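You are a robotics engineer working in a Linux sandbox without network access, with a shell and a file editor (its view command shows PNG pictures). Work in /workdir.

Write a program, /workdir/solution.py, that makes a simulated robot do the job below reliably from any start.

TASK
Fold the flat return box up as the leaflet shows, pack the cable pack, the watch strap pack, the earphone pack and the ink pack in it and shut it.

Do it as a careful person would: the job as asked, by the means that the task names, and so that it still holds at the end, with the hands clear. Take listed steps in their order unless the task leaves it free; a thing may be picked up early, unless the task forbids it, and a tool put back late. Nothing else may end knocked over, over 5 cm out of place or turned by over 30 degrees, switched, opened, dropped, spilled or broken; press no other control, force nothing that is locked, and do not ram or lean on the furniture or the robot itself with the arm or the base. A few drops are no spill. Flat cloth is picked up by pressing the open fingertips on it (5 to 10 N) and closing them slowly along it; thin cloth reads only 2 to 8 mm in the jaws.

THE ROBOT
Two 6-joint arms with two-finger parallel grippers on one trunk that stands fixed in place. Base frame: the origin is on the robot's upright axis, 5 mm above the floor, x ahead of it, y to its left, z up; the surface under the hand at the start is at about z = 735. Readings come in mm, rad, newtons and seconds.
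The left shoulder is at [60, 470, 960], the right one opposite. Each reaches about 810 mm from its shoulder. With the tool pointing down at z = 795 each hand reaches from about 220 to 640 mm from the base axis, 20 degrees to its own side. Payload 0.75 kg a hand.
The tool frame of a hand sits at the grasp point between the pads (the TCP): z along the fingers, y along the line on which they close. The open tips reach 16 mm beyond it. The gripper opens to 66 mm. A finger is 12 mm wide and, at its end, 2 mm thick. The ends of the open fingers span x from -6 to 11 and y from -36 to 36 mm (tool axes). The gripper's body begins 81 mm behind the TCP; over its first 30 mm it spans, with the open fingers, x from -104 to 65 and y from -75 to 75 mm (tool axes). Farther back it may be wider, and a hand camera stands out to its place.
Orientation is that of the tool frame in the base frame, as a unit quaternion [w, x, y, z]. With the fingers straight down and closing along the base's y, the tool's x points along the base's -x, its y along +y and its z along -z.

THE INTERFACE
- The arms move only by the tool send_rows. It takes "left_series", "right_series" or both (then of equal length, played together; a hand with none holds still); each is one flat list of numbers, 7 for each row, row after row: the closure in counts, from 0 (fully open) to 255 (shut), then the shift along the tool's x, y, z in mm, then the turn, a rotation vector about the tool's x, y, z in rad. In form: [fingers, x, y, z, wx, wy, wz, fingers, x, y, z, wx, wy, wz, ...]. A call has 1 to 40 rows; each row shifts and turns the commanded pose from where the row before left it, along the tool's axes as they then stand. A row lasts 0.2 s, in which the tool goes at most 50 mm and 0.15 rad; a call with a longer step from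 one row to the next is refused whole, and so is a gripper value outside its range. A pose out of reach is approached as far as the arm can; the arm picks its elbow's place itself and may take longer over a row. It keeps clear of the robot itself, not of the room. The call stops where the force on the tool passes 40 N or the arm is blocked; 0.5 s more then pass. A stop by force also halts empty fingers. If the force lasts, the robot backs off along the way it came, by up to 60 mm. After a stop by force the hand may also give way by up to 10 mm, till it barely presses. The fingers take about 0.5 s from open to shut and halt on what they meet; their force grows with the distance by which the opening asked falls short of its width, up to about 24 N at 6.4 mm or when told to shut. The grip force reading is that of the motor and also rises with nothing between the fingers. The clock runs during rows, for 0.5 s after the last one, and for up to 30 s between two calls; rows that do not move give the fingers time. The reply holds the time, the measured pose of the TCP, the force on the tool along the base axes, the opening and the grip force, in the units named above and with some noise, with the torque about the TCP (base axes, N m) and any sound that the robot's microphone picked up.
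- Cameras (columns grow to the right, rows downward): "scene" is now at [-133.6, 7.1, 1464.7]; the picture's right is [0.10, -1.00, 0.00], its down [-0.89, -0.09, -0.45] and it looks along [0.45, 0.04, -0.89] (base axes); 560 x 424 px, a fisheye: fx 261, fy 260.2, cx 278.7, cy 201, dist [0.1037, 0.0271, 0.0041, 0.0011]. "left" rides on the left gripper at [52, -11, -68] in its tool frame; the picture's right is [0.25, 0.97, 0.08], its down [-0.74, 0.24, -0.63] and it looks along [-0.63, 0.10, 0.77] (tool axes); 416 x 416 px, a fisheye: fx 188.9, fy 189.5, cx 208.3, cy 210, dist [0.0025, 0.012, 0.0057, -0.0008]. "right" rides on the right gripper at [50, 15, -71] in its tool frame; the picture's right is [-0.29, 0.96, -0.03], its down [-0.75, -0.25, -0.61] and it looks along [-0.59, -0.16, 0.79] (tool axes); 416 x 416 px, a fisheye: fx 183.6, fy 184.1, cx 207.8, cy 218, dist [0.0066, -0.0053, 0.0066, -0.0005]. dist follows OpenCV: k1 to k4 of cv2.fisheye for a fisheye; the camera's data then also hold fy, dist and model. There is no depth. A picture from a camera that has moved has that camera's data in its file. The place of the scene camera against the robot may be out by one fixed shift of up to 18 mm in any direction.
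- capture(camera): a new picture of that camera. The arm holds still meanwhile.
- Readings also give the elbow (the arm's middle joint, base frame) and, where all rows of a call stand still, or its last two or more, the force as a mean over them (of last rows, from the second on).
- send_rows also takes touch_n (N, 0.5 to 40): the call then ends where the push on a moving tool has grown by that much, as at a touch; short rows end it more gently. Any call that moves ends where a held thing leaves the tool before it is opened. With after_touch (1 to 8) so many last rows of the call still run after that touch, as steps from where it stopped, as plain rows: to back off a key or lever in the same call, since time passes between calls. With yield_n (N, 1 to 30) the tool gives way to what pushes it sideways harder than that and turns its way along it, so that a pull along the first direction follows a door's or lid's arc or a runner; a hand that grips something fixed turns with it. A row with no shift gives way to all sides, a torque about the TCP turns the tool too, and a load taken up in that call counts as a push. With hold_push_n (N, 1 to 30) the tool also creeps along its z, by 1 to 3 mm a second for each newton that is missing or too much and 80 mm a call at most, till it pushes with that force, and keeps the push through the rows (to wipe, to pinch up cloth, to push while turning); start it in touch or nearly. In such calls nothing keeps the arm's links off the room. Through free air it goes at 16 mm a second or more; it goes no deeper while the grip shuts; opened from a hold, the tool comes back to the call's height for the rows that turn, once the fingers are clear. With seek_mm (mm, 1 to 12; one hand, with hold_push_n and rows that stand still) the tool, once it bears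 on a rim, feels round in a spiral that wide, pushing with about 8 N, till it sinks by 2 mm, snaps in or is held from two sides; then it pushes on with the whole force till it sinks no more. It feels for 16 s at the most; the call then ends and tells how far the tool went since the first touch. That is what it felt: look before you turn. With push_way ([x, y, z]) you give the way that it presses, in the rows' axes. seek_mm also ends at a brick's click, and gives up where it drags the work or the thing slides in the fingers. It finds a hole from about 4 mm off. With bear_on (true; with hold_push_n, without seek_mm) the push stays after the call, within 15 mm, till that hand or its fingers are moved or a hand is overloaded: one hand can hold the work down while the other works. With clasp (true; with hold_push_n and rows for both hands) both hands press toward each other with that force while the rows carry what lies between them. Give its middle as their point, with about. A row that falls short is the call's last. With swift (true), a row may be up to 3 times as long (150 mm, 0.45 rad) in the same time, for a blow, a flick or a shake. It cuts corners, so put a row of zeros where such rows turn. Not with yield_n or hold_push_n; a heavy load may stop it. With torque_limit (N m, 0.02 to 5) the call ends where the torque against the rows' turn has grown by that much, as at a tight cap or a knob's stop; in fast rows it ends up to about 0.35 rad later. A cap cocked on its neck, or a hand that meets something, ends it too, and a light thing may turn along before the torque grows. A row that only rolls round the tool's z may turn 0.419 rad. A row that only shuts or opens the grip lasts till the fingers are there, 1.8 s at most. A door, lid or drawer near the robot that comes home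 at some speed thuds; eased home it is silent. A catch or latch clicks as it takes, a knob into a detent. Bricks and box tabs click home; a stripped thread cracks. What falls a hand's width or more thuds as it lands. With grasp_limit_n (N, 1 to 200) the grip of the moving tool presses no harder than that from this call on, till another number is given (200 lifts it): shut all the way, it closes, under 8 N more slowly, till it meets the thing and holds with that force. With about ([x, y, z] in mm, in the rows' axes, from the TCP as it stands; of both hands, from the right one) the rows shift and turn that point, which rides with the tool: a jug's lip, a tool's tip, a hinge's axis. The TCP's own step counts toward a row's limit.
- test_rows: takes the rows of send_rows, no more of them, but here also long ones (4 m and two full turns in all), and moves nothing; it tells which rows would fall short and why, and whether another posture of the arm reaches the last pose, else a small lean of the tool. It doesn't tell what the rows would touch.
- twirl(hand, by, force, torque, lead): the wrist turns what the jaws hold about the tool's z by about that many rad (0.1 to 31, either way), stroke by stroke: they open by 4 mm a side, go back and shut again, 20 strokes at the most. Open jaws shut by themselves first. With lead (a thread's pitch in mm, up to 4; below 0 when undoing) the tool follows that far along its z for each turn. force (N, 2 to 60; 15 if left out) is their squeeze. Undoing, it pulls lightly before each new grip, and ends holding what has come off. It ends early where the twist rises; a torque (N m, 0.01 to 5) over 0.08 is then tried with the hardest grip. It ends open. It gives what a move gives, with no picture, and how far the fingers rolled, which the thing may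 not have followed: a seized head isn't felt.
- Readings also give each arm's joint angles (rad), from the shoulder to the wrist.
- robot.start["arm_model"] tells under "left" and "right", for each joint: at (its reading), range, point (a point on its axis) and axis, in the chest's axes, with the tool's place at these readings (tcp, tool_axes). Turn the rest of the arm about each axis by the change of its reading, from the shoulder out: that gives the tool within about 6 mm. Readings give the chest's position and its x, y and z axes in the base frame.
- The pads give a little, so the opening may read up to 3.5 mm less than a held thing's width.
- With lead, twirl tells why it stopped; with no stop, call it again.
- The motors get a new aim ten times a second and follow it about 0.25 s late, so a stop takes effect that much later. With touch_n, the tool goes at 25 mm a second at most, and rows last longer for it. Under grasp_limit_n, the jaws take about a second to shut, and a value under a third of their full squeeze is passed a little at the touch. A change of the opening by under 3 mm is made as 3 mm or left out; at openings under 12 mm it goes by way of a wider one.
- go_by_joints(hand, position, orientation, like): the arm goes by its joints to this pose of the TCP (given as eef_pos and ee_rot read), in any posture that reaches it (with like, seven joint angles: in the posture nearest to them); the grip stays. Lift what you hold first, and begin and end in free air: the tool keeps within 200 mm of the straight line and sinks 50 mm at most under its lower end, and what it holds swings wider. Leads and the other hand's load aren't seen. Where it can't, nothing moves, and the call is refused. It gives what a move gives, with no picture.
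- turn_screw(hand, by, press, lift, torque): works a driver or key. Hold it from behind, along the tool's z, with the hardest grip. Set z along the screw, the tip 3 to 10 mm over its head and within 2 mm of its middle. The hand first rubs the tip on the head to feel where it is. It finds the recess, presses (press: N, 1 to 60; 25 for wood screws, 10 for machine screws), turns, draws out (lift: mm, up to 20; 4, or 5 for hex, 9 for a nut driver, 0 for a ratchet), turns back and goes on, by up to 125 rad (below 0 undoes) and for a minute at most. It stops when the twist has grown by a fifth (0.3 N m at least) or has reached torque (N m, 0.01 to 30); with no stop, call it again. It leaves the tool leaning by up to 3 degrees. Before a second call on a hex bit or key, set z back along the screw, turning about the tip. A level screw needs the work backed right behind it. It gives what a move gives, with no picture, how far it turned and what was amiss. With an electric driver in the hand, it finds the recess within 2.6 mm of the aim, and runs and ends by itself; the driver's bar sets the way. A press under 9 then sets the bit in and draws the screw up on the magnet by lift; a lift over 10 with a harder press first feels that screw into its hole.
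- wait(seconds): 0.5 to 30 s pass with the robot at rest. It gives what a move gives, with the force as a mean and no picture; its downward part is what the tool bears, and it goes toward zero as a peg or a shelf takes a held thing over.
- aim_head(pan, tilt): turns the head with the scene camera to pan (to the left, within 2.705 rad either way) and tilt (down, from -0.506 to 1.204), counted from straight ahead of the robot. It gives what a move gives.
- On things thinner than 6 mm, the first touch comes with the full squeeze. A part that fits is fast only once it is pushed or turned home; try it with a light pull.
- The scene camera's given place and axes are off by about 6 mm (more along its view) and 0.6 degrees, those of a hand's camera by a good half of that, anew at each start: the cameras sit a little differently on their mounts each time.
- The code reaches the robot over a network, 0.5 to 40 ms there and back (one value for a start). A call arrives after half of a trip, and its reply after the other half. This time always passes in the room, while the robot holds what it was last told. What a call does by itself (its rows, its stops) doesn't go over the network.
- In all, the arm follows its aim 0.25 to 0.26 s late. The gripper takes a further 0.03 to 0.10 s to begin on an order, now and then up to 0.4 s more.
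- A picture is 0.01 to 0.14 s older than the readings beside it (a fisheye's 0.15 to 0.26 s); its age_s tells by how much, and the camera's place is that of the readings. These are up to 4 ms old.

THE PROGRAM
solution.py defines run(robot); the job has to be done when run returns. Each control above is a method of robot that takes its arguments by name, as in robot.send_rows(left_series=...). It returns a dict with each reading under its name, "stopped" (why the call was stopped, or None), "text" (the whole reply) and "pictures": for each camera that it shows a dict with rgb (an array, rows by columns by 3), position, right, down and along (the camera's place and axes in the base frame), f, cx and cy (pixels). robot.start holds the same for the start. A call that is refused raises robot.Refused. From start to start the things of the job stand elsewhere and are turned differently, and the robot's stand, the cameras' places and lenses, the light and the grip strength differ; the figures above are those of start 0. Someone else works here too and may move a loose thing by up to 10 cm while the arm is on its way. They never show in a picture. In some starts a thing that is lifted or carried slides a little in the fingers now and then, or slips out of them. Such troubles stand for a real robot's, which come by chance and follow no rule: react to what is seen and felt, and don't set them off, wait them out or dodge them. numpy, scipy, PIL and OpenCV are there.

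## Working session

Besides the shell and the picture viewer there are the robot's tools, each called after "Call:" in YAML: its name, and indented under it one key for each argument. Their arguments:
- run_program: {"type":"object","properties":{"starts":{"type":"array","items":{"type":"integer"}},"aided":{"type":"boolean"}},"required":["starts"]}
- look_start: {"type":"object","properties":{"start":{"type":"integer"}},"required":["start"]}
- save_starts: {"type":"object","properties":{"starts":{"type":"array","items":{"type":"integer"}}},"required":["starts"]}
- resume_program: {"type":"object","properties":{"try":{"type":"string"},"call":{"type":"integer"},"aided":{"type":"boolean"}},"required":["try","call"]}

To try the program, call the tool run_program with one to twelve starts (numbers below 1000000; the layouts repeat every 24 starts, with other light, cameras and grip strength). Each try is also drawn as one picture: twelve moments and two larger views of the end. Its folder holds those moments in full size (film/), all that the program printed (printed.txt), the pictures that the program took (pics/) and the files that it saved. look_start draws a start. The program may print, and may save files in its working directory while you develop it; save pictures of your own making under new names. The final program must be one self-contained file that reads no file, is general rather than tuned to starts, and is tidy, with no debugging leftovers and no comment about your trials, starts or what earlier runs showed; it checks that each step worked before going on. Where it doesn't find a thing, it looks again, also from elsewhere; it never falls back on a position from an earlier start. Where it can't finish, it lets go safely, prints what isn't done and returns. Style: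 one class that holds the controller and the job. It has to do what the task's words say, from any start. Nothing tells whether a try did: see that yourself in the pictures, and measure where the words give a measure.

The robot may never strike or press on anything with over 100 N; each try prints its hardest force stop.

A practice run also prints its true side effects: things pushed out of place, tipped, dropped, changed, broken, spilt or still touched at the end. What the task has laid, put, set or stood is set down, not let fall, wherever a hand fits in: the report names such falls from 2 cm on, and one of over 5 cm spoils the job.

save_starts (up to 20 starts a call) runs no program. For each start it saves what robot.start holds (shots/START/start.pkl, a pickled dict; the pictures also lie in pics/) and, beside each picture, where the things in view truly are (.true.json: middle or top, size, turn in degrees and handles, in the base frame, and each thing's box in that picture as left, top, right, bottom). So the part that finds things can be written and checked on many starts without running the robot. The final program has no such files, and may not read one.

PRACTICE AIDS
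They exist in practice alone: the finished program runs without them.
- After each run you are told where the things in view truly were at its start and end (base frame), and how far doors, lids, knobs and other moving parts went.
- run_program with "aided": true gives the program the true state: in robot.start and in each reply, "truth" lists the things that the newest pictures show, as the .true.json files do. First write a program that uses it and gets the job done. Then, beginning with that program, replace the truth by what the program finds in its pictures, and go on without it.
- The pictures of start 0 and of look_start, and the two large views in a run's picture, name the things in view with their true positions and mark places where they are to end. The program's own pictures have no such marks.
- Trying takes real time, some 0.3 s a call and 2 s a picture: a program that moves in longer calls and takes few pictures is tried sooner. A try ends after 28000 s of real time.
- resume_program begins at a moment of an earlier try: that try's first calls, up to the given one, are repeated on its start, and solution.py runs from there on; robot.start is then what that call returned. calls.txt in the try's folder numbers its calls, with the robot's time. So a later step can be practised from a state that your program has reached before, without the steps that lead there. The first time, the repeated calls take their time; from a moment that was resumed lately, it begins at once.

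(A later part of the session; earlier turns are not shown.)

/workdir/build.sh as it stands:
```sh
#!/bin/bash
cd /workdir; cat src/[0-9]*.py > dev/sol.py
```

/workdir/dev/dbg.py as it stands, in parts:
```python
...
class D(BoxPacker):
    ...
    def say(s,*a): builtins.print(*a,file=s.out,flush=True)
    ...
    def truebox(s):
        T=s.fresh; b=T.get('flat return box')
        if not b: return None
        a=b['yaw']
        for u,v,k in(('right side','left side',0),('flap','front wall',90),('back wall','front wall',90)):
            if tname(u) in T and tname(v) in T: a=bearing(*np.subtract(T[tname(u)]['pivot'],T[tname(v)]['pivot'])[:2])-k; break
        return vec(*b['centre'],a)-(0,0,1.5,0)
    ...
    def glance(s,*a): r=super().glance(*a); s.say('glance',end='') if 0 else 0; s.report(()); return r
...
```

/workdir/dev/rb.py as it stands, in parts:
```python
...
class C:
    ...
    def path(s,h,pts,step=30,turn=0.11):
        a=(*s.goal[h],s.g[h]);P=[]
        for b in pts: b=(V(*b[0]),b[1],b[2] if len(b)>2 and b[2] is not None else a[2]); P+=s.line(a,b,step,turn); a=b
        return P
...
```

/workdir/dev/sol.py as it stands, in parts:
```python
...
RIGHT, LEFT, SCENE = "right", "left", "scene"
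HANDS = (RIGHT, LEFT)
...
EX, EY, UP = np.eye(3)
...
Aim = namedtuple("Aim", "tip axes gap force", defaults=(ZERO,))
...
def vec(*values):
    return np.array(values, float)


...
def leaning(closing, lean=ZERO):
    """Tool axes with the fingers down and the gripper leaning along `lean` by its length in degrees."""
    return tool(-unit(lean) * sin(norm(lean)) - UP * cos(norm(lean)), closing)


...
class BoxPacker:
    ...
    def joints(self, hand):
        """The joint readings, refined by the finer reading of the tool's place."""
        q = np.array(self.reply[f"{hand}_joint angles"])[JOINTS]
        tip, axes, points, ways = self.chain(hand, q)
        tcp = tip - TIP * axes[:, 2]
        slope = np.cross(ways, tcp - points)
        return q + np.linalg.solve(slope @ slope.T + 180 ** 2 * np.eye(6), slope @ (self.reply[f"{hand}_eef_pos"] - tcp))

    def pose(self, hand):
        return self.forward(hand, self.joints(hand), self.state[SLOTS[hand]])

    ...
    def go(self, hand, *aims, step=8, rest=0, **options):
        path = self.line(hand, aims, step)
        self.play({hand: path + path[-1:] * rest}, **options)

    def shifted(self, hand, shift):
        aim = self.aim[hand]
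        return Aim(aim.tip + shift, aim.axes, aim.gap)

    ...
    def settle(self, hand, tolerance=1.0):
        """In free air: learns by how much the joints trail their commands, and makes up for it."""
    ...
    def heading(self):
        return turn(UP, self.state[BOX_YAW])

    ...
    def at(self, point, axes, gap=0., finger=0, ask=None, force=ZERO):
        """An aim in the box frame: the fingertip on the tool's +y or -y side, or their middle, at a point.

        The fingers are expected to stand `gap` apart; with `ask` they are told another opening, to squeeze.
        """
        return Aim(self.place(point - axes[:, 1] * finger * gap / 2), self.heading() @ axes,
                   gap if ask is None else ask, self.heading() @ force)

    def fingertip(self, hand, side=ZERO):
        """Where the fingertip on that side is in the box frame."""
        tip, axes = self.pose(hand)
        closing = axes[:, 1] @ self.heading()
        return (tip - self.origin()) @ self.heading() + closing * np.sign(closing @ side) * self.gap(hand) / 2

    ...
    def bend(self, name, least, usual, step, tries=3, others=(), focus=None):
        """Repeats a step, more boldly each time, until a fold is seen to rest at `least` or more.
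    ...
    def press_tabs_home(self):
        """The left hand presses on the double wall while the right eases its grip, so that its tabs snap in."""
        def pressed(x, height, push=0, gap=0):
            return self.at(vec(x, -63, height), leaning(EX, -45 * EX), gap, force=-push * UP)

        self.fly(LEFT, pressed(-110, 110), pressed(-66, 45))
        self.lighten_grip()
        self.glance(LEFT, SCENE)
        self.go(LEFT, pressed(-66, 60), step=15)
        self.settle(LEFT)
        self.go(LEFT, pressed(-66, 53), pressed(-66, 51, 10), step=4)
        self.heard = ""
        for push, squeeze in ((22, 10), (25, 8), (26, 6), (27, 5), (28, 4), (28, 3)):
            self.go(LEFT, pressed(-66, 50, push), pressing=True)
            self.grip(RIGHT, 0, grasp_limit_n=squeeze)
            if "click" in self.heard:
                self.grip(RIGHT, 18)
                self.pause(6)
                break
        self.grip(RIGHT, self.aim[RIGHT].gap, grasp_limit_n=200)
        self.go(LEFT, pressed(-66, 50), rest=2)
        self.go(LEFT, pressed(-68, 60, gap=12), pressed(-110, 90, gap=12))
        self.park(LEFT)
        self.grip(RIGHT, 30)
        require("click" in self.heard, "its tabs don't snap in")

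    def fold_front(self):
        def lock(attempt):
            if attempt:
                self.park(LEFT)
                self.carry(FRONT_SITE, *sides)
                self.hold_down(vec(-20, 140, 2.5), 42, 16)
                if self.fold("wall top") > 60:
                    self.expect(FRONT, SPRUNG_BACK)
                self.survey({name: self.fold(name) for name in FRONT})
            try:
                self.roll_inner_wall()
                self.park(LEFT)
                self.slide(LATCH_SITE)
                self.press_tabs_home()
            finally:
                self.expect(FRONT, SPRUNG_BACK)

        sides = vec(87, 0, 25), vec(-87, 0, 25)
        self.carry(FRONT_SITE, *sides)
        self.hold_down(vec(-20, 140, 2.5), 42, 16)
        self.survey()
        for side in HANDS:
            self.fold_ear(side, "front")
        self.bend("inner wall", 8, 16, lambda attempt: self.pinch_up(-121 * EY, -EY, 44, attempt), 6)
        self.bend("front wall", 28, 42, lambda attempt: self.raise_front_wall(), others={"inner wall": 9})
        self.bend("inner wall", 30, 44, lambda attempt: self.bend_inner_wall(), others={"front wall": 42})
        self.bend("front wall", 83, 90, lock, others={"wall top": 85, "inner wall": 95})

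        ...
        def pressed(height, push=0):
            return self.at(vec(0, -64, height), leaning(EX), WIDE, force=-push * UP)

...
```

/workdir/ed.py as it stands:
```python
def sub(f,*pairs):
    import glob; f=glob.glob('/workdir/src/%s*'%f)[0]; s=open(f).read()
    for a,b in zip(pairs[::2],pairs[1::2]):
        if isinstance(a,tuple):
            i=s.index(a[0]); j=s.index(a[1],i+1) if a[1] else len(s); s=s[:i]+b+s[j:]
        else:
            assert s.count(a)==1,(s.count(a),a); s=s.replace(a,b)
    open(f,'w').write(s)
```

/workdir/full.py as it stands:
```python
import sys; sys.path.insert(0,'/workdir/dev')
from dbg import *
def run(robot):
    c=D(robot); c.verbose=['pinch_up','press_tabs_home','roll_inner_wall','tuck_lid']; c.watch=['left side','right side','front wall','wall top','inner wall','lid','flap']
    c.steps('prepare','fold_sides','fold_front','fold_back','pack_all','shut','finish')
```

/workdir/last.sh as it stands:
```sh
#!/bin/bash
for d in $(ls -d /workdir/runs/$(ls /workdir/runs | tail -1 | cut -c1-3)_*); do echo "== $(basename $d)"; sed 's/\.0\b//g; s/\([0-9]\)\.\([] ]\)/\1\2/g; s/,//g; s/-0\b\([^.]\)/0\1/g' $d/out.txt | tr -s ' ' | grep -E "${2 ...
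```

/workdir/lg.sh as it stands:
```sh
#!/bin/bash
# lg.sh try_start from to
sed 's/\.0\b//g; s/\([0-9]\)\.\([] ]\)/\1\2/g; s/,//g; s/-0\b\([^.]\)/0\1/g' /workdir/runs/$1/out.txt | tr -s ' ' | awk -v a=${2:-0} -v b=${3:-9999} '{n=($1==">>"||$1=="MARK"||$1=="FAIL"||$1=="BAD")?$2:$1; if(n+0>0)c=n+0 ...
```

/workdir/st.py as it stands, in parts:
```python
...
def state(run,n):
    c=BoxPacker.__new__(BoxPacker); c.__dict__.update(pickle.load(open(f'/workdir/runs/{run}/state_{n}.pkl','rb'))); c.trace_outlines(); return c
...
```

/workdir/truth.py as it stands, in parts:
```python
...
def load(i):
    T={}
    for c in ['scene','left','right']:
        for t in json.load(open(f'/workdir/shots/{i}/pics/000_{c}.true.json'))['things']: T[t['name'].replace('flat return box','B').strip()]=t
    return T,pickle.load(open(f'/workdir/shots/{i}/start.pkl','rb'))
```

View /workdir/v/a.png

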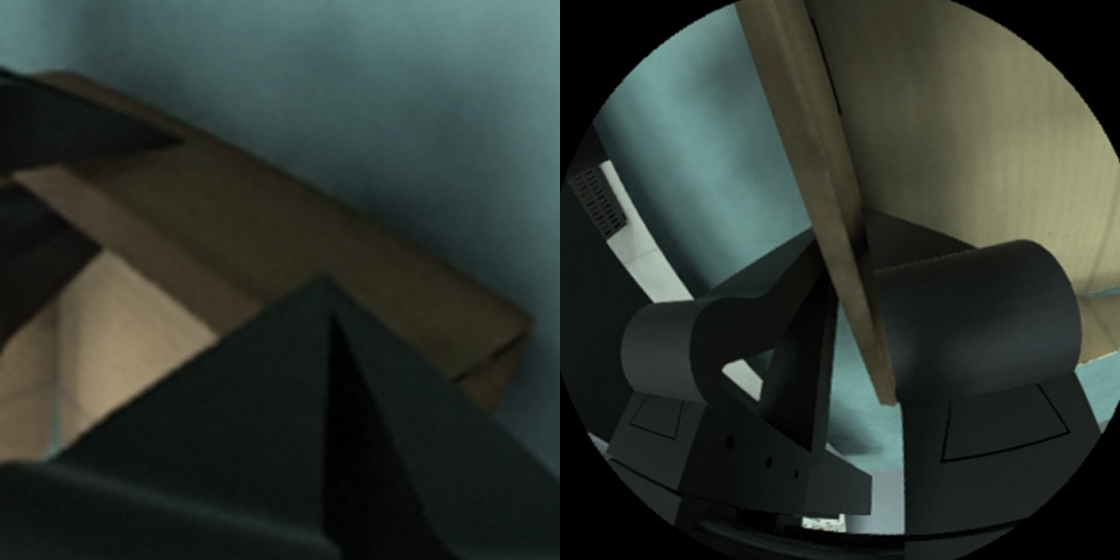

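```bash
cd /workdir && cat > solution.py <<'EOF'
import sys; sys.path.insert(0,'/workdir/dev')
from dbg import *
def run(robot):
    c=D(robot,('166_start206',221)); 
    c.wanted={h:c.joints(h) for h in HANDS}
    c.glance(LEFT,SCENE); c.say(c.off, c.truebox(),c.state[40:44])
    for h in HANDS: c.say(h,c.fingertip(h), c.reply[h+'_contact_force']@c.heading(), c.reply[h+'_joint angles'])
EOF
grep -h "send l .*wt6[0-9]\|send l .*wt7[0-9]" runs/166*/out.txt | cut -c1-100 | sed 's/\.\([] ]\)/\1/g' | tr -s ' '
```

```text
 220 send l [-66.9 -63 59 ] e [-1 -0 -1] g 0.0 20 F [-3 -2 2] ls89 rs89 fw91 wt60 iw12
 223 send l [-69.7 -62.4 50.7] e [-4 1 -0] g 0.0 20 F [-3 -0 17] ls89 rs89 fw90 wt60 iw11
 224 send l [-69.8 -62.5 50.2] e [-4 0 0] g 0.0 20 F [ 4 2 28] ls89 rs89 fw90 wt66 iw11
 226 send l [-70.3 -62.1 49.9] e [-4 1 -0] g 0.0 20 F [ 3 1 25] ls89 rs89 fw90 wt71 iw10
 228 send l [-70.5 -62.1 49.5] e [-5 1 -1] g 0.0 20 F [ 4 1 25] ls89 rs89 fw90 wt76 iw10
 522 send l [ -3.1 -89.1 36.8] e [-3 -2 -1] g 0.0 20 F [ 1 -4 1] ls89 rs89 fw90 wt77 iw10
 525 send l [ -1.2 -72.5 38.4] e [-1 -1 0] g 0.0 20 F [ 3 -4 2] ls89 rs89 fw90 wt77 iw10
 534 send l [ -0.5 -73.7 95.2] e [-1 1 0] g 0.0 21 F [ 2 -3 0] ls? rs? fw90 wt77 iw102 
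 535 send l [ -4.4 -53.5 72.7] e [-4 -2 -3] g 0.0 20 F [ 2 -8 2] ls? rs? fw90 wt77 iw102 
 536 send l [ -1.4 -51.9 74.1] e [-4 -1 -2] g 0.0 20 F [-3 2 -2] ls? rs? fw90 wt77 iw102 
 537 send l [ 0.5 -54.6 61.1] e [-4 -1 -2] g 0.0 20 F [ 0 -3 0] ls? rs? fw90 wt77 iw102 
 538 send l [ 1.4 -56.8 48.3] e [-2 -2 -4] g 0.0 20 F [ 2 -5 0] ls? rs? fw90 wt77 iw102 
 539 send l [ 0.3 -59.2 51.8] e [-2 -2 -5] g 0.0 20 F [-2 2 -0] ls? rs? fw90 wt77 iw102 
 540 send l [ 0.8 -87.9 60.9] e [1 2 3] g 0.0 21 F [-2 4 -3] ls? rs? fw90 wt77 iw102 lid
 542 send l [ -0.9 -46.9 49.2] e [-1 1 0] g 0.0 20 F [ 2 -4 3] ls? rs? fw90 wt77 iw102 
 222 send l [-66.9 -62.3 59.9] e [-1 1 -0] g 0.0 23 F [-4 -2 2] ls88 rs88 fw91 wt60 iw12
 225 send l [-66.3 -62.8 51.9] e [-0 0 1] g 0.0 23 F [ 5 3 12] ls88 rs88 fw90 wt60 iw11
 226 send l [-66.9 -63.7 51.7] e [-1 -1 2] g 0.0 23 F [ 6 2 24] ls88 rs88 fw90 wt62 iw11
 228 send l [-67.7 -63.7 51 ] e [-2 -1 1] g 0.0 23 F [ 7 3 29] ls88 rs88 fw90 wt69 iw11
 220 send l [-67.4 -63.7 60.6] e [-1 -1 1] g 0.0 20 F [-5 -2 1] ls89 rs88 fw91 wt60 iw12
 222 send l [-67.5 -63.5 48.2] e [-1 -1 -3] g 0.0 21 F [ 5 3 12] ls89 rs88 fw91 wt60 iw12
 223 send l [-67.8 -63.3 47.7] e [-2 -0 -2] g 0.0 20 F [ 8 4 24] ls89 rs88 fw90 wt60 iw11
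 225 send l [-68.6 -63.4 47.4] e [-3 -0 -3] g 0.0 21 F [ 6 4 28] ls89 rs88 fw90 wt65 iw11
 227 send l [-69.1 -63 47.1] e [-3 -0 -3] g 0.0 20 F [ 5 3 24] ls89 rs88 fw90 wt70 iw11
 510 send l [ 0.6 -88.4 38.9] e [ 1 -1 1] g 0.0 21 F [ 1 -3 1] ls89 rs89 fw90 wt78 iw10
 512 send l [ -0.7 -73.5 36.5] e [-1 -2 -1] g 0.0 20 F [ 2 -5 1] ls89 rs89 fw90 wt78 iw10
 521 send l [ -2.3 -76.1 91.2] e [-2 -1 -1] g 0.0 20 F [ 2 -4 2] ls? rs? fw90 wt78 iw101 
 523 send l [ -3.7 -55.2 72 ] e [-4 -3 -1] g 0.0 21 F [ 2 -7 2] ls? rs? fw90 wt78 iw101 
 524 send l [ -2.2 -53.2 72.8] e [-5 -3 -2] g 0.0 20 F [-2 -2 -2] ls? rs? fw90 wt78 iw101 
 525 send l [ -1.6 -54.1 63.4] e [-6 -2 0] g 0.0 20 F [-1 -2 1] ls? rs? fw90 wt78 iw101 
 526 send l [ -0.7 -55.9 48.6] e [-6 -3 -2] g 0.0 20 F [ 0 -5 1] ls? rs? fw90 wt78 iw101 
 527 send l [ 0.8 -58.9 50.6] e [-5 -3 -4] g 0.0 20 F [-3 0 -6] ls? rs? fw90 wt78 iw101 
 528 send l [ -0.2 -87.2 60.2] e [-0 3 2] g 0.0 21 F [-1 4 -2] ls? rs? fw90 wt78 iw101 
 530 send l [ 0.9 -48.1 48.4] e [ 1 -0 -1] g 0.0 20 F [ 1 -5 3] ls? rs? fw90 wt78 iw101 
 538 send l [ 1.9 -88 39.8] e [ 2 -1 2] g 0.0 20 F [ 2 -3 2] ls89 rs89 fw90 wt78 iw10
 541 send l [ -1.3 -72.2 37.1] e [-1 -0 -1] g 0.0 21 F [ 0 -4 1] ls89 rs89 fw90 wt78 iw10
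 550 send l [ -3.3 -75.9 90.9] e [-3 -1 -2] g 0.0 21 F [ 2 -4 1] ls? rs? fw90 wt78 iw101 
 553 send l [ 2.2 -53.4 72.6] e [ 2 -1 -1] g 0.0 20 F [ 2 -3 2] ls? rs? fw90 wt78 iw101 
 554 send l [ 0.3 -53.4 72.6] e [ 2 -2 -2] g 0.0 21 F [ 1 -4 1] ls? rs? fw90 wt78 iw101 
 555 send l [ -0.6 -53.2 63.5] e [ 1 -0 1] g 0.0 21 F [-0 1 1] ls? rs? fw90 wt78 iw101 
 556 send l [ -0.1 -55.4 50.1] e [ 1 -1 -0] g 0.0 21 F [ 1 -3 2] ls? rs? fw90 wt78 iw101 
 557 send l [ -1 -55.9 53.9] e [0 2 1] g 0.0 20 F [-3 5 -3] ls? rs? fw90 wt78 iw101 lid
 558 send l [ -0.2 -87.5 58.3] e [-0 3 0] g 0.0 20 F [-2 4 -2] ls? rs? fw90 wt78 iw101 
 560 send l [ 1.5 -48.8 49.1] e [ 2 -1 0] g 0.0 20 F [ 2 -5 2] ls? rs? fw90 wt78 iw101 
```

Call:
resume_program:
  try: "164_start206"
  call: 243
  aided: true

```text
start 206: the program ran to its end; ended at 521 s after 2 calls; force stops 0; side effects: goods tray was pushed out of place; flat box front is still touched; flat box inner is still touched; picture: runs/170_start206/film.png
truly, at the start (base frame, mm): flat return box middle [364.0, -229.0, 738.0], turned -98.0 degrees; cable pack middle [422.0, 74.0, 750.0], turned -147.0 degrees; flat return box inside top [365.0, -229.0, 739.0], turned -98.0 degrees; watch strap pack middle [429.0, 170.0, 748.0], turned 34.0 degrees; earphone pack middle [325.0, 82.0, 750.0], turned 2.0 degrees; ink pack middle [356.0, 170.0, 750.0], turned -15.0 degrees; flat return box left side middle [380.0, -121.0, 738.0], turned to 0.0 degrees (shut 90.0, open 0.0); flat return box back wall middle [455.0, -242.0, 738.0], turned to -0.0 degrees (shut 90.0, open 0.0); flat return box front wall middle [273.0, -215.0, 738.0], turned to -0.0 degrees (shut 90.0, open 0.0); flat return box left back ear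 middle [470.0, -134.0, 738.0], turned to 0.0 degrees (shut 90.0, open 0.0); flat return box left front ear middle [286.0, -107.0, 738.0], turned to -0.0 degrees (shut 90.0, open 0.0); flat return box wall top middle [247.0, -211.0, 738.0], turned to -0.0 degrees (shut 90.0, open 0.0); flat return box right side middle [348.0, -337.0, 738.0], turned to 0.0 degrees (shut 90.0, open 0.0); flat return box inner wall middle [222.0, -208.0, 738.0], turned to 0.0 degrees (shut 90.0, open 0.0); goods tray middle [390.0, 128.0, 742.0], turned -104.0 degrees; flat return box right back ear middle [438.0, -350.0, 738.0], turned to 0.0 degrees (shut 90.0, open 0.0)
truly, at the end (base frame, mm): flat return box middle [339.0, -213.0, 738.0], turned -95.0 degrees; cable pack middle [355.0, 116.0, 750.0], turned -147.0 degrees; flat return box inside top [340.0, -213.0, 739.0], turned -95.0 degrees; watch strap pack middle [360.0, 211.0, 748.0], turned 35.0 degrees; earphone pack middle [256.0, 123.0, 750.0], turned 0.0 degrees; ink pack middle [286.0, 211.0, 750.0], turned -14.0 degrees; flat return box inner wall middle [276.0, -208.0, 764.0], turned to 119.8 degrees (shut 90.0, open 0.0); flat return box front wall middle [270.0, -207.0, 760.0], turned to 90.6 degrees (shut 90.0, open 0.0); flat return box wall top middle [273.0, -208.0, 784.0], turned to 59.6 degrees (shut 90.0, open 0.0); flat return box left side middle [346.0, -126.0, 761.0], turned to 88.2 degrees (shut 90.0, open 0.0); flat return box right side middle [331.0, -300.0, 761.0], turned to 88.1 degrees (shut 90.0, open 0.0); flat return box back wall middle [430.0, -221.0, 738.0], turned to -0.5 degrees (shut 90.0, open 0.0); flat return box right back ear middle [421.0, -311.0, 761.0], turned to -8.9 degrees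 (shut 90.0, open 0.0); flat return box lid middle [516.0, -228.0, 738.0], turned to 0.1 degrees (shut 90.0, open 0.0); flat return box left lid wing middle [527.0, -130.0, 738.0], turned to 0.1 degrees (shut 90.0, open 0.0); flat return box right lid wing middle [511.0, -327.0, 738.0], turned to 0.1 degrees (shut 90.0, open 0.0)
truly, parts that move: flat return box left side turns from 90 (shut) to 0 (open) degrees: 0 at the start, 0 to 145.5 on the way, 88.2 at the end; flat return box back wall turns from 90 (shut) to 0 (open) degrees: -0 at the start, -1.1 to 4.1 on the way, -0.5 at the end; flat return box front wall turns from 90 (shut) to 0 (open) degrees: -0 at the start, -0.3 to 90.7 on the way, 90.6 at the end; flat return box left back ear turns from 90 (shut) to 0 (open) degrees: 0 at the start, -26.3 to 0.2 on the way, -11.6 at the end; flat return box left front ear turns from 90 (shut) to 0 (open) degrees: -0 at the start, -26.4 to 159.2 on the way, 90 at the end; flat return box wall top turns from 90 (shut) to 0 (open) degrees: -0 at the start, -2.5 to 59.6 on the way, 59.6 at the end; flat return box right side turns from 90 (shut) to 0 (open) degrees: 0 at the start, 0 to 145.8 on the way, 88.1 at the end; flat return box inner wall turns from 90 (shut) to 0 (open) degrees: 0 at the start, 0 to 126.9 on the way, 119.8 at the end
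```

```bash
cd /workdir && ./last.sh 40 | cut -c1-200
```

```text
== 170_start206
223 521s [ 338 -213 -95] e -2 1 0 204/0 lfe=85(90)
[ 1.3 -1.1 -0.8 0 ] [ 339 -213 736.5 -95 ] [ 338.2 -213.5 735.7 -94.7]
right [ 13.9 -65 13.4] [ 1.2 -0.4 3 ] [0.874 0.363 0 2.211 0 0.539 2.532]
left [-67.3 -71.8 47.2] [ 0.3 -0.8 12.7] [1.129 0.881 0 1.29 0.887 0.482 0.321]
```

Call:
resume_program:
  try: "164_start206"
  call: 242
  aided: true

```text
start 206: the program ran to its end; ended at 520 s after 2 calls; force stops 0; side effects: goods tray was pushed out of place; flat box front is still touched; flat box inner is still touched; picture: runs/171_start206/film.png
truly, at the start (base frame, mm): flat return box middle [364.0, -229.0, 738.0], turned -98.0 degrees; cable pack middle [422.0, 74.0, 750.0], turned -147.0 degrees; flat return box inside top [365.0, -229.0, 739.0], turned -98.0 degrees; watch strap pack middle [429.0, 170.0, 748.0], turned 34.0 degrees; earphone pack middle [325.0, 82.0, 750.0], turned 2.0 degrees; ink pack middle [356.0, 170.0, 750.0], turned -15.0 degrees; flat return box left side middle [380.0, -121.0, 738.0], turned to 0.0 degrees (shut 90.0, open 0.0); flat return box back wall middle [455.0, -242.0, 738.0], turned to -0.0 degrees (shut 90.0, open 0.0); flat return box front wall middle [273.0, -215.0, 738.0], turned to -0.0 degrees (shut 90.0, open 0.0); flat return box left back ear middle [470.0, -134.0, 738.0], turned to 0.0 degrees (shut 90.0, open 0.0); flat return box left front ear middle [286.0, -107.0, 738.0], turned to -0.0 degrees (shut 90.0, open 0.0); flat return box wall top middle [247.0, -211.0, 738.0], turned to -0.0 degrees (shut 90.0, open 0.0); flat return box right side middle [348.0, -337.0, 738.0], turned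 to 0.0 degrees (shut 90.0, open 0.0); flat return box inner wall middle [222.0, -208.0, 738.0], turned to 0.0 degrees (shut 90.0, open 0.0); goods tray middle [390.0, 128.0, 742.0], turned -104.0 degrees; flat return box right back ear middle [438.0, -350.0, 738.0], turned to 0.0 degrees (shut 90.0, open 0.0)
truly, at the end (base frame, mm): flat return box middle [339.0, -213.0, 738.0], turned -95.0 degrees; cable pack middle [355.0, 116.0, 750.0], turned -147.0 degrees; flat return box inside top [340.0, -213.0, 740.0], turned -95.0 degrees; watch strap pack middle [360.0, 211.0, 748.0], turned 35.0 degrees; earphone pack middle [256.0, 123.0, 750.0], turned 0.0 degrees; ink pack middle [286.0, 211.0, 750.0], turned -14.0 degrees; flat return box inner wall middle [276.0, -208.0, 764.0], turned to 119.9 degrees (shut 90.0, open 0.0); flat return box front wall middle [270.0, -207.0, 760.0], turned to 90.6 degrees (shut 90.0, open 0.0); flat return box wall top middle [273.0, -208.0, 784.0], turned to 59.4 degrees (shut 90.0, open 0.0); flat return box left side middle [346.0, -126.0, 761.0], turned to 88.2 degrees (shut 90.0, open 0.0); flat return box right side middle [331.0, -300.0, 761.0], turned to 88.1 degrees (shut 90.0, open 0.0); flat return box back wall middle [430.0, -221.0, 739.0], turned to -1.0 degrees (shut 90.0, open 0.0); flat return box right back ear middle [422.0, -311.0, 762.0], turned to -8.9 degrees (shut 90.0, open 0.0); flat return box lid middle [516.0, -228.0, 738.0], turned to 0.1 degrees (shut 90.0, open 0.0); flat return box left lid wing middle [527.0, -129.0, 738.0], turned to 0.1 degrees (shut 90.0, open 0.0); flat return box right lid wing middle [511.0, -326.0, 738.0], turned to 0.1 degrees (shut 90.0, open 0.0)
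truly, parts that move: flat return box left side turns from 90 (shut) to 0 (open) degrees: 0 at the start, 0 to 145.5 on the way, 88.2 at the end; flat return box back wall turns from 90 (shut) to 0 (open) degrees: -0 at the start, -1.1 to 4.1 on the way, -1 at the end; flat return box front wall turns from 90 (shut) to 0 (open) degrees: -0 at the start, -0.3 to 90.7 on the way, 90.6 at the end; flat return box left back ear turns from 90 (shut) to 0 (open) degrees: 0 at the start, -26.3 to 0.2 on the way, -11.6 at the end; flat return box left front ear turns from 90 (shut) to 0 (open) degrees: -0 at the start, -26.4 to 159.2 on the way, 90 at the end; flat return box wall top turns from 90 (shut) to 0 (open) degrees: -0 at the start, -2.5 to 59.4 on the way, 59.4 at the end; flat return box right side turns from 90 (shut) to 0 (open) degrees: 0 at the start, 0 to 145.8 on the way, 88.1 at the end; flat return box inner wall turns from 90 (shut) to 0 (open) degrees: 0 at the start, 0 to 126.9 on the way, 119.9 at the end
```

```bash
cd /workdir && ./last.sh 40 | cut -c1-200; for n in 280 353 421; do python3 -c "
import json;d=json.load(open('runs/164_start206/pics/${n}_left.json'));print(d['position'],d['along'],d.get('age_s'))"; done; f=$(ls runs/166_start206/pics/2[0-9][0-9]_left.json); python3 -c "
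import json;d=json.load(open('$f'));print(d['position'],d['along'],d.get('age_s'))"
```

```text
== 171_start206
223 520s [ 336 -213 -95] e -4 1 0 209/0 lfe=85(90)
[ 1.3 -1.1 -0.8 0 ] [ 339 -213 736.5 -94.7] [ 336.4 -213.4 735.7 -94.8]
right [ 14.1 -63.6 13.5] [ 2 -0.1 4.2] [0.874 0.363 0 2.213 0 0.539 2.532]
left [-66.9 -64.7 58.4] [ 4.3 3.4 -3 ] [1.122 0.864 0 1.288 0.881 0.489 0.353]
[231.7, -21.4, 911.2] [0.5733, -0.4917, -0.6554] 0.229
[233.2, -21.5, 911.2] [0.5732, -0.4906, -0.6563] 0.232
[232.7, -21.4, 911.6] [0.5733, -0.4925, -0.6548] 0.224
[233.1, -20.9, 909.8] [0.5755, -0.4901, -0.6547] 0.201
```

```bash
cd /workdir && cat > e1.py <<'EOF'
import sys; sys.path.insert(0,'/workdir')
from ed import sub
sub(3,'''            return self.at(vec(x, -63, height), leaning(EX, -45 * EX), gap, force=-push * UP)

''','''            return self.at(vec(x, ridge, height), leaning(EX, -45 * EX), gap, force=-push * UP)

        ridge = -62.5
''','''        self.go(LEFT, pressed(-66, 60), step=15)
        self.settle(LEFT)
        self.go(LEFT, pressed(-66, 53), pressed(-66, 51, 10), step=4)
        self.heard = ""
''','''        self.heard = ""
        for tries_left in (2, 1, 0):
            self.go(LEFT, pressed(-66, 60), step=15)
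            self.settle(LEFT)
            self.go(LEFT, pressed(-66, 53), pressed(-66, 51, 10), step=4)
            slid_off = self.fingertip(LEFT)[1] - ridge
            if abs(slid_off) < 3 or not tries_left:
                break
            self.go(LEFT, Aim(*self.pose(LEFT), 0), self.shifted(LEFT, 9 * UP + self.heading() @ EY * slid_off))
            ridge -= 2.5 * np.sign(slid_off)
''','self.bend("front wall", 83, 90, lock, others','self.bend("front wall", 83, 90, lock, 4, others')
EOF
python3 e1.py && ./build.sh; cp full.py solution.py; ./lg.sh 163_start175 240 275 | cut -c1-140; sed -n 250,266p runs/163_start175/calls.txt | sed 's/ s send_rows//' | tr '\n' ';'
```

```text
243 505s [ 340 -204 -94] e -1 4 0 238/0 lfe=86(90)
 >> 262 send stopped in row 5 (left hand): the force on the tool passed its limit at 40 N (the readings are from after the stop)
front wall: a hand ran into something
266 531s [ 329 -171 -96] e -2 2 0 148/0 fw=50(52) wt=38(37) iw=69(70)
275 554s [ 362 -298 9] e -1 1 0 146/0
250 513.0;251 513.8;252 514.7;253 515.4;254 516.3;255 517.0;256 517.9;257 518.6;258 519.6;259 520.5;260 522.2;261 524.5;262 526.0;263 527.5;264 529.4;265 531.9;266 532.0 s capture;
```

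```bash
cd /workdir && cat > e1.py <<'EOF'
import sys; sys.path.insert(0,'/workdir')
from ed import sub
sub(3,'self.go(LEFT, Aim(*self.pose(LEFT), 0), self.shifted(LEFT, 9 * UP + self.heading() @ EY * slid_off))','self.go(LEFT, self.shifted(LEFT, self.heading() @ (0, slid_off, 9)))')
EOF
python3 e1.py && ./build.sh; cp full.py solution.py
```

```text
(no output)
```

Call:
run_program:
  starts: [184,185,186,187,188,189,190,191,192,193,194,195]
  aided: true

```text
start 184: the program ran to its end; ended at 1128 s after 547 calls; force stops 0; side effects: none; picture: runs/172_start184/film.png
truly, at the start (base frame, mm): flat return box middle [325.0, -155.0, 741.0], turned -66.0 degrees; cable pack middle [446.0, 211.0, 752.0], turned 65.0 degrees; flat return box inside top [327.0, -154.0, 743.0], turned -66.0 degrees; watch strap pack middle [439.0, 134.0, 753.0], turned 157.0 degrees; earphone pack middle [327.0, 240.0, 753.0], turned -124.0 degrees; ink pack middle [314.0, 148.0, 753.0], turned -179.0 degrees; flat return box back wall middle [409.0, -118.0, 741.0], turned to -0.0 degrees (shut 90.0, open 0.0); flat return box left side middle [281.0, -55.0, 741.0], turned to 0.0 degrees (shut 90.0, open 0.0); flat return box left back ear middle [365.0, -18.0, 741.0], turned to 0.0 degrees (shut 90.0, open 0.0); goods tray middle [378.0, 179.0, 746.0], turned -94.0 degrees; flat return box front wall middle [241.0, -191.0, 741.0], turned to -0.0 degrees (shut 90.0, open 0.0); flat return box left front ear middle [195.0, -92.0, 741.0], turned to -0.0 degrees (shut 90.0, open 0.0); flat return box right side middle [369.0, -255.0, 741.0], turned to 0.0 degrees (shut 90.0, open 0.0); flat return box wall top middle [217.0, -202.0, 741.0], turned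 to -0.0 degrees (shut 90.0, open 0.0); flat return box lid middle [489.0, -83.0, 741.0], turned to -0.0 degrees (shut 90.0, open 0.0); flat return box right back ear middle [452.0, -218.0, 741.0], turned to 0.0 degrees (shut 90.0, open 0.0)
truly, at the end (base frame, mm): cable pack middle [472.0, -289.0, 751.0], turned 149.0 degrees; flat return box inside top [429.0, -306.0, 743.0], turned -123.0 degrees; earphone pack middle [428.0, -358.0, 752.0], turned -33.0 degrees; ink pack middle [429.0, -254.0, 752.0], turned -30.0 degrees; flat return box right lid wing middle [387.0, -375.0, 770.0], turned to 92.3 degrees (shut 90.0, open 0.0); flat return box right side middle [380.0, -378.0, 764.0], turned to 89.1 degrees (shut 90.0, open 0.0); flat return box right back ear middle [449.0, -392.0, 764.0], turned to 89.3 degrees (shut 90.0, open 0.0); goods tray middle [378.0, 179.0, 746.0], turned -94.0 degrees; flat return box lid middle [433.0, -309.0, 787.0], turned to 92.6 degrees (shut 90.0, open 0.0); flat return box wall top middle [372.0, -269.0, 787.0], turned to 86.9 degrees (shut 90.0, open 0.0); flat return box back wall middle [486.0, -343.0, 764.0], turned to 87.2 degrees (shut 90.0, open 0.0); flat return box lid flap middle [379.0, -273.0, 769.0], turned to 86.7 degrees (shut 90.0, open 0.0); flat return box inner wall middle [375.0, -271.0, 765.0], turned to 92.4 degrees (shut 90.0, open 0.0); flat return box front wall middle [369.0, -267.0, 764.0], turned to 89.4 degrees (shut 90.0, open 0.0); flat return box left back ear middle [516.0, -289.0, 764.0], turned to 89.3 degrees (shut 90.0, open 0.0); flat return box left lid wing middle [476.0, -238.0, 770.0], turned to 89.9 degrees (shut 90.0, open 0.0)
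truly, parts that move: flat return box back wall turns from 90 (shut) to 0 (open) degrees: -0 at the start, -1.6 to 90.6 on the way, 87.2 at the end; flat return box left side turns from 90 (shut) to 0 (open) degrees: 0 at the start, 0 to 145.2 on the way, 89.3 at the end; flat return box left back ear turns from 90 (shut) to 0 (open) degrees: 0 at the start, -21 to 152.7 on the way, 89.3 at the end; flat return box front wall turns from 90 (shut) to 0 (open) degrees: -0 at the start, -0.1 to 90.6 on the way, 89.4 at the end; flat return box left front ear turns from 90 (shut) to 0 (open) degrees: -0 at the start, -20.6 to 152.6 on the way, 89.6 at the end; flat return box right side turns from 90 (shut) to 0 (open) degrees: 0 at the start, 0 to 144.8 on the way, 89.1 at the end; flat return box wall top turns from 90 (shut) to 0 (open) degrees: -0 at the start, -2.8 to 88.1 on the way, 86.9 at the end; flat return box lid turns from 90 (shut) to 0 (open) degrees: -0 at the start, -1 to 92.8 on the way, 92.6 at the end

start 185: the program ran to its end; ended at 1213 s after 574 calls; force stops 1, the hardest at 41 N; side effects: none; picture: runs/172_start185/film.png
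truly, at the start (base frame, mm): flat return box middle [422.0, -370.0, 739.0], turned -152.0 degrees; cable pack middle [475.0, 38.0, 750.0], turned -2.0 degrees; flat return box inside top [423.0, -371.0, 740.0], turned -152.0 degrees; watch strap pack middle [485.0, -63.0, 750.0], turned -125.0 degrees; earphone pack middle [393.0, 16.0, 750.0], turned 73.0 degrees; ink pack middle [394.0, -73.0, 751.0], turned 9.0 degrees; goods tray middle [437.0, -23.0, 743.0], turned -86.0 degrees; flat return box front wall middle [379.0, -289.0, 739.0], turned to -0.0 degrees (shut 90.0, open 0.0); flat return box wall top middle [366.0, -266.0, 739.0], turned to -0.0 degrees (shut 90.0, open 0.0); flat return box back wall middle [466.0, -450.0, 739.0], turned to -0.0 degrees (shut 90.0, open 0.0); flat return box left side middle [518.0, -318.0, 739.0], turned to 0.0 degrees (shut 90.0, open 0.0); flat return box right side middle [326.0, -422.0, 739.0], turned to 0.0 degrees (shut 90.0, open 0.0); flat return box inner wall middle [354.0, -244.0, 739.0], turned to 0.0 degrees (shut 90.0, open 0.0); flat return box left front ear middle [473.0, -235.0, 739.0], turned to -0.0 degrees (shut 90.0, open 0.0); flat return box right front ear middle [282.0, -339.0, 739.0], turned to -0.0 degrees (shut 90.0, open 0.0); flat return box left back ear middle [562.0, -398.0, 739.0], turned to 0.0 degrees (shut 90.0, open 0.0)
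truly, at the end (base frame, mm): flat return box middle [435.0, -298.0, 739.0], turned -123.0 degrees; cable pack middle [483.0, -278.0, 749.0], turned 149.0 degrees; flat return box inside top [436.0, -299.0, 740.0], turned -123.0 degrees; earphone pack middle [435.0, -348.0, 749.0], turned 146.0 degrees; ink pack middle [438.0, -244.0, 750.0], turned 149.0 degrees; flat return box right lid wing middle [394.0, -369.0, 767.0], turned to 92.4 degrees (shut 90.0, open 0.0); flat return box right side middle [388.0, -371.0, 761.0], turned to 90.3 degrees (shut 90.0, open 0.0); flat return box right back ear middle [457.0, -385.0, 761.0], turned to 89.4 degrees (shut 90.0, open 0.0); flat return box lid middle [441.0, -302.0, 784.0], turned to 92.8 degrees (shut 90.0, open 0.0); flat return box wall top middle [379.0, -263.0, 784.0], turned to 89.9 degrees (shut 90.0, open 0.0); flat return box back wall middle [494.0, -336.0, 761.0], turned to 87.2 degrees (shut 90.0, open 0.0); flat return box lid flap middle [386.0, -267.0, 766.0], turned to 85.2 degrees (shut 90.0, open 0.0); flat return box inner wall middle [382.0, -264.0, 761.0], turned to 90.7 degrees (shut 90.0, open 0.0); flat return box front wall middle [376.0, -261.0, 761.0], turned to 89.4 degrees (shut 90.0, open 0.0); flat return box left back ear middle [523.0, -282.0, 761.0], turned to 89.3 degrees (shut 90.0, open 0.0); flat return box left lid wing middle [482.0, -232.0, 767.0], turned to 92.1 degrees (shut 90.0, open 0.0)
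truly, parts that move: flat return box front wall turns from 90 (shut) to 0 (open) degrees: -0 at the start, -0.3 to 90.7 on the way, 89.4 at the end; flat return box wall top turns from 90 (shut) to 0 (open) degrees: -0 at the start, -2.8 to 89.9 on the way, 89.9 at the end; flat return box back wall turns from 90 (shut) to 0 (open) degrees: -0 at the start, -1.8 to 90.6 on the way, 87.2 at the end; flat return box left side turns from 90 (shut) to 0 (open) degrees: 0 at the start, 0 to 145 on the way, 89.2 at the end; flat return box right side turns from 90 (shut) to 0 (open) degrees: 0 at the start, 0 to 148.7 on the way, 90.3 at the end; flat return box inner wall turns from 90 (shut) to 0 (open) degrees: 0 at the start, -0.1 to 127.6 on the way, 90.7 at the end; flat return box left front ear turns from 90 (shut) to 0 (open) degrees: -0 at the start, -25 to 152.2 on the way, 89.6 at the end; flat return box right front ear turns from 90 (shut) to 0 (open) degrees: -0 at the start, -37.2 to 153.5 on the way, 89.6 at the end

start 186: the program ran to its end; ended at 1197 s after 560 calls; force stops 0; side effects: none; picture: runs/172_start186/film.png
truly, at the start (base frame, mm): flat return box middle [416.0, -359.0, 740.0], turned -138.0 degrees; cable pack middle [310.0, 57.0, 751.0], turned 139.0 degrees; flat return box inside top [417.0, -360.0, 741.0], turned -138.0 degrees; watch strap pack middle [291.0, -25.0, 751.0], turned -150.0 degrees; earphone pack middle [404.0, -61.0, 751.0], turned 86.0 degrees; ink pack middle [414.0, 27.0, 752.0], turned 113.0 degrees; goods tray middle [357.0, 3.0, 744.0], turned 77.0 degrees; flat return box right front ear middle [272.0, -361.0, 740.0], turned to -0.0 degrees (shut 90.0, open 0.0); flat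 return box inner wall middle [320.0, -252.0, 740.0], turned to 0.0 degrees (shut 90.0, open 0.0); flat return box right side middle [334.0, -431.0, 740.0], turned to 0.0 degrees (shut 90.0, open 0.0); flat return box front wall middle [355.0, -290.0, 740.0], turned to -0.0 degrees (shut 90.0, open 0.0); flat return box wall top middle [337.0, -271.0, 740.0], turned to -0.0 degrees (shut 90.0, open 0.0); flat return box left front ear middle [434.0, -216.0, 740.0], turned to -0.0 degrees (shut 90.0, open 0.0); flat return box right back ear middle [395.0, -499.0, 740.0], turned to 0.0 degrees (shut 90.0, open 0.0); flat return box back wall middle [477.0, -427.0, 740.0], turned to -0.0 degrees (shut 90.0, open 0.0); flat return box left side middle [497.0, -286.0, 740.0], turned to 0.0 degrees (shut 90.0, open 0.0)
truly, at the end (base frame, mm): flat return box inside top [434.0, -308.0, 741.0], turned -123.0 degrees; ink pack middle [432.0, -262.0, 751.0], turned 149.0 degrees; flat return box right lid wing middle [392.0, -378.0, 768.0], turned to 92.3 degrees (shut 90.0, open 0.0); flat return box right side middle [386.0, -380.0, 762.0], turned to 89.4 degrees (shut 90.0, open 0.0); flat return box lid middle [438.0, -311.0, 785.0], turned to 92.7 degrees (shut 90.0, open 0.0); flat return box wall top middle [377.0, -272.0, 785.0], turned to 90.4 degrees (shut 90.0, open 0.0); flat return box lid flap middle [384.0, -276.0, 767.0], turned to 86.1 degrees (shut 90.0, open 0.0); flat return box inner wall middle [380.0, -274.0, 762.0], turned to 89.3 degrees (shut 90.0, open 0.0); flat return box front wall middle [374.0, -270.0, 762.0], turned to 89.4 degrees (shut 90.0, open 0.0); flat return box left side middle [479.0, -235.0, 762.0], turned to 89.7 degrees (shut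 90.0, open 0.0); goods tray middle [353.0, 6.0, 744.0], turned 77.0 degrees; red t-shirt middle [670.0, 171.0, 775.0], its own corners (two of the hem, then the upper outer ends) [[603.0, 183.0, 744.0], [663.0, 171.0, 744.0], [696.0, 79.0, 749.0], [619.0, 238.0, 743.0]], the middle of its top edge [769.0, 138.0, 744.0], 18% lying open; returns basket middle [678.0, 162.0, 773.0], turned -95.0 degrees
truly, parts that move: flat return box right front ear turns from 90 (shut) to 0 (open) degrees: -0 at the start, -31.5 to 153.3 on the way, 89.6 at the end; flat return box inner wall turns from 90 (shut) to 0 (open) degrees: 0 at the start, -0.1 to 128.3 on the way, 89.3 at the end; flat return box right side turns from 90 (shut) to 0 (open) degrees: 0 at the start, 0 to 147.4 on the way, 89.4 at the end; flat return box front wall turns from 90 (shut) to 0 (open) degrees: -0 at the start, -0.1 to 90.7 on the way, 89.4 at the end; flat return box wall top turns from 90 (shut) to 0 (open) degrees: -0 at the start, -0 to 91.2 on the way, 90.4 at the end; flat return box left front ear turns from 90 (shut) to 0 (open) degrees: -0 at the start, -37.2 to 152 on the way, 89.6 at the end; flat return box right back ear turns from 90 (shut) to 0 (open) degrees: 0 at the start, -31.5 to 152.6 on the way, 89.3 at the end; flat return box back wall turns from 90 (shut) to 0 (open) degrees: -0 at the start, -0.8 to 90.6 on the way, 87.2 at the end

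start 187: the program ran to its end; ended at 1239 s after 597 calls; force stops 0; side effects: none; picture: runs/172_start187/film.png
truly, at the start (base frame, mm): flat return box middle [441.0, -174.0, 747.0], turned -164.0 degrees; cable pack middle [355.0, 133.0, 759.0], turned -89.0 degrees; flat return box inside top [442.0, -176.0, 749.0], turned -164.0 degrees; watch strap pack middle [432.0, 147.0, 759.0], turned -19.0 degrees; earphone pack middle [451.0, 266.0, 760.0], turned 45.0 degrees; ink pack middle [371.0, 285.0, 760.0], turned 154.0 degrees; flat return box right front ear middle [310.0, -114.0, 747.0], turned to -0.0 degrees (shut 90.0, open 0.0); flat return box wall top middle [408.0, -61.0, 747.0], turned to -0.0 degrees (shut 90.0, open 0.0); flat return box front wall middle [416.0, -86.0, 747.0], turned to -0.0 degrees (shut 90.0, open 0.0); flat return box inner wall middle [401.0, -37.0, 747.0], turned to 0.0 degrees (shut 90.0, open 0.0); flat return box right side middle [336.0, -205.0, 747.0], turned to 0.0 degrees (shut 90.0, open 0.0); flat return box left front ear middle [520.0, -53.0, 747.0], turned to -0.0 degrees (shut 90.0, open 0.0); flat return box left side middle [546.0, -144.0, 747.0], turned to 0.0 degrees (shut 90.0, open 0.0); flat return box right back ear middle [362.0, -292.0, 747.0], turned to 0.0 degrees (shut 90.0, open 0.0); goods tray middle [403.0, 197.0, 752.0], turned 167.0 degrees; flat return box back wall middle [467.0, -262.0, 747.0], turned to -0.0 degrees (shut 90.0, open 0.0)
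truly, at the end (base frame, mm): flat return box inside top [434.0, -299.0, 749.0], turned -124.0 degrees; earphone pack middle [433.0, -341.0, 759.0], turned 147.0 degrees; ink pack middle [440.0, -249.0, 758.0], turned -32.0 degrees; flat return box right lid wing middle [391.0, -368.0, 776.0], turned to 92.2 degrees (shut 90.0, open 0.0); flat return box right side middle [385.0, -370.0, 770.0], turned to 90.5 degrees (shut 90.0, open 0.0); flat return box right back ear middle [454.0, -385.0, 770.0], turned to 89.4 degrees (shut 90.0, open 0.0); goods tray middle [403.0, 197.0, 752.0], turned 167.0 degrees; flat return box lid middle [438.0, -302.0, 793.0], turned to 92.7 degrees (shut 90.0, open 0.0); flat return box wall top middle [377.0, -261.0, 793.0], turned to 89.6 degrees (shut 90.0, open 0.0); flat return box back wall middle [491.0, -337.0, 770.0], turned to 87.2 degrees (shut 90.0, open 0.0); flat return box lid flap middle [384.0, -266.0, 775.0], turned to 86.0 degrees (shut 90.0, open 0.0); flat return box inner wall middle [380.0, -263.0, 770.0], turned to 90.3 degrees (shut 90.0, open 0.0); flat return box front wall middle [375.0, -259.0, 770.0], turned to 89.4 degrees (shut 90.0, open 0.0); flat return box left back ear middle [521.0, -283.0, 770.0], turned to 89.3 degrees (shut 90.0, open 0.0); flat return box left lid wing middle [481.0, -233.0, 776.0], turned to 92.7 degrees (shut 90.0, open 0.0); flat return box left side middle [480.0, -226.0, 770.0], turned to 89.3 degrees (shut 90.0, open 0.0)
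truly, parts that move: flat return box right front ear turns from 90 (shut) to 0 (open) degrees: -0 at the start, -45.5 to 154.4 on the way, 89.6 at the end; flat return box wall top turns from 90 (shut) to 0 (open) degrees: -0 at the start, -2.5 to 90.3 on the way, 89.6 at the end; flat return box front wall turns from 90 (shut) to 0 (open) degrees: -0 at the start, -0.1 to 90.7 on the way, 89.4 at the end; flat return box inner wall turns from 90 (shut) to 0 (open) degrees: 0 at the start, -0.1 to 129.4 on the way, 90.3 at the end; flat return box right side turns from 90 (shut) to 0 (open) degrees: 0 at the start, 0 to 150.7 on the way, 90.5 at the end; flat return box left front ear turns from 90 (shut) to 0 (open) degrees: -0 at the start, -25.6 to 152.6 on the way, 89.6 at the end; flat return box left side turns from 90 (shut) to 0 (open) degrees: 0 at the start, 0 to 147 on the way, 89.3 at the end; flat return box right back ear turns from 90 (shut) to 0 (open) degrees: 0 at the start, -45.4 to 152.3 on the way, 89.4 at the end

start 188: the program ran to its end; ended at 1243 s after 593 calls; force stops 0; side effects: none; picture: runs/172_start188/film.png
truly, at the start (base frame, mm): flat return box middle [358.0, -400.0, 732.0], turned -163.0 degrees; cable pack middle [387.0, 53.0, 743.0], turned -94.0 degrees; flat return box inside top [359.0, -402.0, 734.0], turned -163.0 degrees; watch strap pack middle [454.0, 55.0, 743.0], turned 179.0 degrees; earphone pack middle [350.0, -51.0, 744.0], turned 62.0 degrees; ink pack middle [420.0, -100.0, 743.0], turned 18.0 degrees; goods tray middle [396.0, -20.0, 737.0], turned -14.0 degrees; flat return box front wall middle [332.0, -312.0, 732.0], turned to -0.0 degrees (shut 90.0, open 0.0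); flat return box right side middle [254.0, -432.0, 732.0], turned to 0.0 degrees (shut 90.0, open 0.0); flat return box wall top middle [324.0, -288.0, 732.0], turned to -0.0 degrees (shut 90.0, open 0.0); flat return box right front ear middle [227.0, -342.0, 732.0], turned to -0.0 degrees (shut 90.0, open 0.0); flat return box back wall middle [385.0, -488.0, 732.0], turned to -0.0 degrees (shut 90.0, open 0.0); flat return box inner wall middle [317.0, -263.0, 732.0], turned to 0.0 degrees (shut 90.0, open 0.0); flat return box right back ear middle [281.0, -519.0, 732.0], turned to 0.0 degrees (shut 90.0, open 0.0); flat return box left side middle [463.0, -369.0, 732.0], turned to 0.0 degrees (shut 90.0, open 0.0); flat return box left front ear middle [435.0, -278.0, 732.0], turned to -0.0 degrees (shut 90.0, open 0.0)
truly, at the end (base frame, mm): flat return box middle [439.0, -305.0, 732.0], turned -122.0 degrees; cable pack middle [480.0, -299.0, 743.0], turned -31.0 degrees; flat return box inside top [440.0, -306.0, 734.0], turned -122.0 degrees; earphone pack middle [439.0, -359.0, 743.0], turned 146.0 degrees; ink pack middle [441.0, -251.0, 743.0], turned 150.0 degrees; flat return box right lid wing middle [399.0, -376.0, 762.0], turned to 92.2 degrees (shut 90.0, open 0.0); flat return box right side middle [393.0, -378.0, 755.0], turned to 89.7 degrees (shut 90.0, open 0.0); flat return box right back ear middle [462.0, -392.0, 755.0], turned to 89.3 degrees (shut 90.0, open 0.0); flat return box lid middle [445.0, -309.0, 779.0], turned to 91.5 degrees (shut 90.0, open 0.0); flat return box wall top middle [383.0, -270.0, 777.0], turned to 88.7 degrees (shut 90.0, open 0.0); flat return box lid flap middle [390.0, -274.0, 762.0], turned to 87.5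 degrees (shut 90.0, open 0.0); flat return box back wall middle [498.0, -343.0, 755.0], turned to 87.1 degrees (shut 90.0, open 0.0); flat return box inner wall middle [386.0, -272.0, 755.0], turned to 90.7 degrees (shut 90.0, open 0.0); flat return box front wall middle [380.0, -268.0, 755.0], turned to 89.4 degrees (shut 90.0, open 0.0); flat return box left back ear middle [528.0, -289.0, 755.0], turned to 89.3 degrees (shut 90.0, open 0.0); flat return box left lid wing middle [486.0, -239.0, 762.0], turned to 92.3 degrees (shut 90.0, open 0.0)
truly, parts that move: flat return box front wall turns from 90 (shut) to 0 (open) degrees: -0 at the start, -0.2 to 90.7 on the way, 89.4 at the end; flat return box right side turns from 90 (shut) to 0 (open) degrees: 0 at the start, 0 to 146.8 on the way, 89.7 at the end; flat return box wall top turns from 90 (shut) to 0 (open) degrees: -0 at the start, -2.5 to 89.9 on the way, 88.7 at the end; flat return box right front ear turns from 90 (shut) to 0 (open) degrees: -0 at the start, -28.9 to 153.8 on the way, 89.6 at the end; flat return box back wall turns from 90 (shut) to 0 (open) degrees: -0 at the start, -0.7 to 90.6 on the way, 87.1 at the end; flat return box inner wall turns from 90 (shut) to 0 (open) degrees: 0 at the start, -0.1 to 129.1 on the way, 90.7 at the end; flat return box right back ear turns from 90 (shut) to 0 (open) degrees: 0 at the start, -28.9 to 151.6 on the way, 89.3 at the end; flat return box left side turns from 90 (shut) to 0 (open) degrees: 0 at the start, 0 to 148.4 on the way, 89.4 at the end

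start 189: the program ran to its end; ended at 1202 s after 553 calls; force stops 0; side effects: none; picture: runs/172_start189/film.png
truly, at the start (base frame, mm): flat return box middle [418.0, -274.0, 743.0], turned 161.0 degrees; cable pack middle [472.0, 74.0, 755.0], turned -81.0 degrees; flat return box inside top [418.0, -276.0, 745.0], turned 161.0 degrees; watch strap pack middle [464.0, -9.0, 754.0], turned 164.0 degrees; earphone pack middle [342.0, 79.0, 755.0], turned 80.0 degrees; ink pack middle [369.0, 12.0, 754.0], turned -174.0 degrees; flat return box right side middle [315.0, -238.0, 743.0], turned to 0.0 degrees (shut 90.0, open 0.0); flat return box right back ear middle [285.0, -325.0, 743.0], turned to 0.0 degrees (shut 90.0, open 0.0); flat return box right front ear middle [346.0, -149.0, 743.0], turned to -0.0 degrees (shut 90.0, open 0.0); flat return box back wall middle [388.0, -361.0, 743.0], turned to -0.0 degrees (shut 90.0, open 0.0); flat return box front wall middle [448.0, -188.0, 743.0], turned to -0.0 degrees (shut 90.0, open 0.0); flat return box wall top middle [457.0, -163.0, 743.0], turned to -0.0 degrees (shut 90.0, open 0.0); flat return box inner wall middle [465.0, -139.0, 743.0], turned to 0.0 degrees (shut 90.0, open 0.0); flat return box left side middle [521.0, -310.0, 743.0], turned to 0.0 degrees (shut 90.0, open 0.0); flat return box right lid wing middle [265.0, -413.0, 743.0], turned to 0.0 degrees (shut 90.0, open 0.0); flat return box lid middle [359.0, -443.0, 743.0], turned to 0.0 degrees (shut 90.0, open 0.0)
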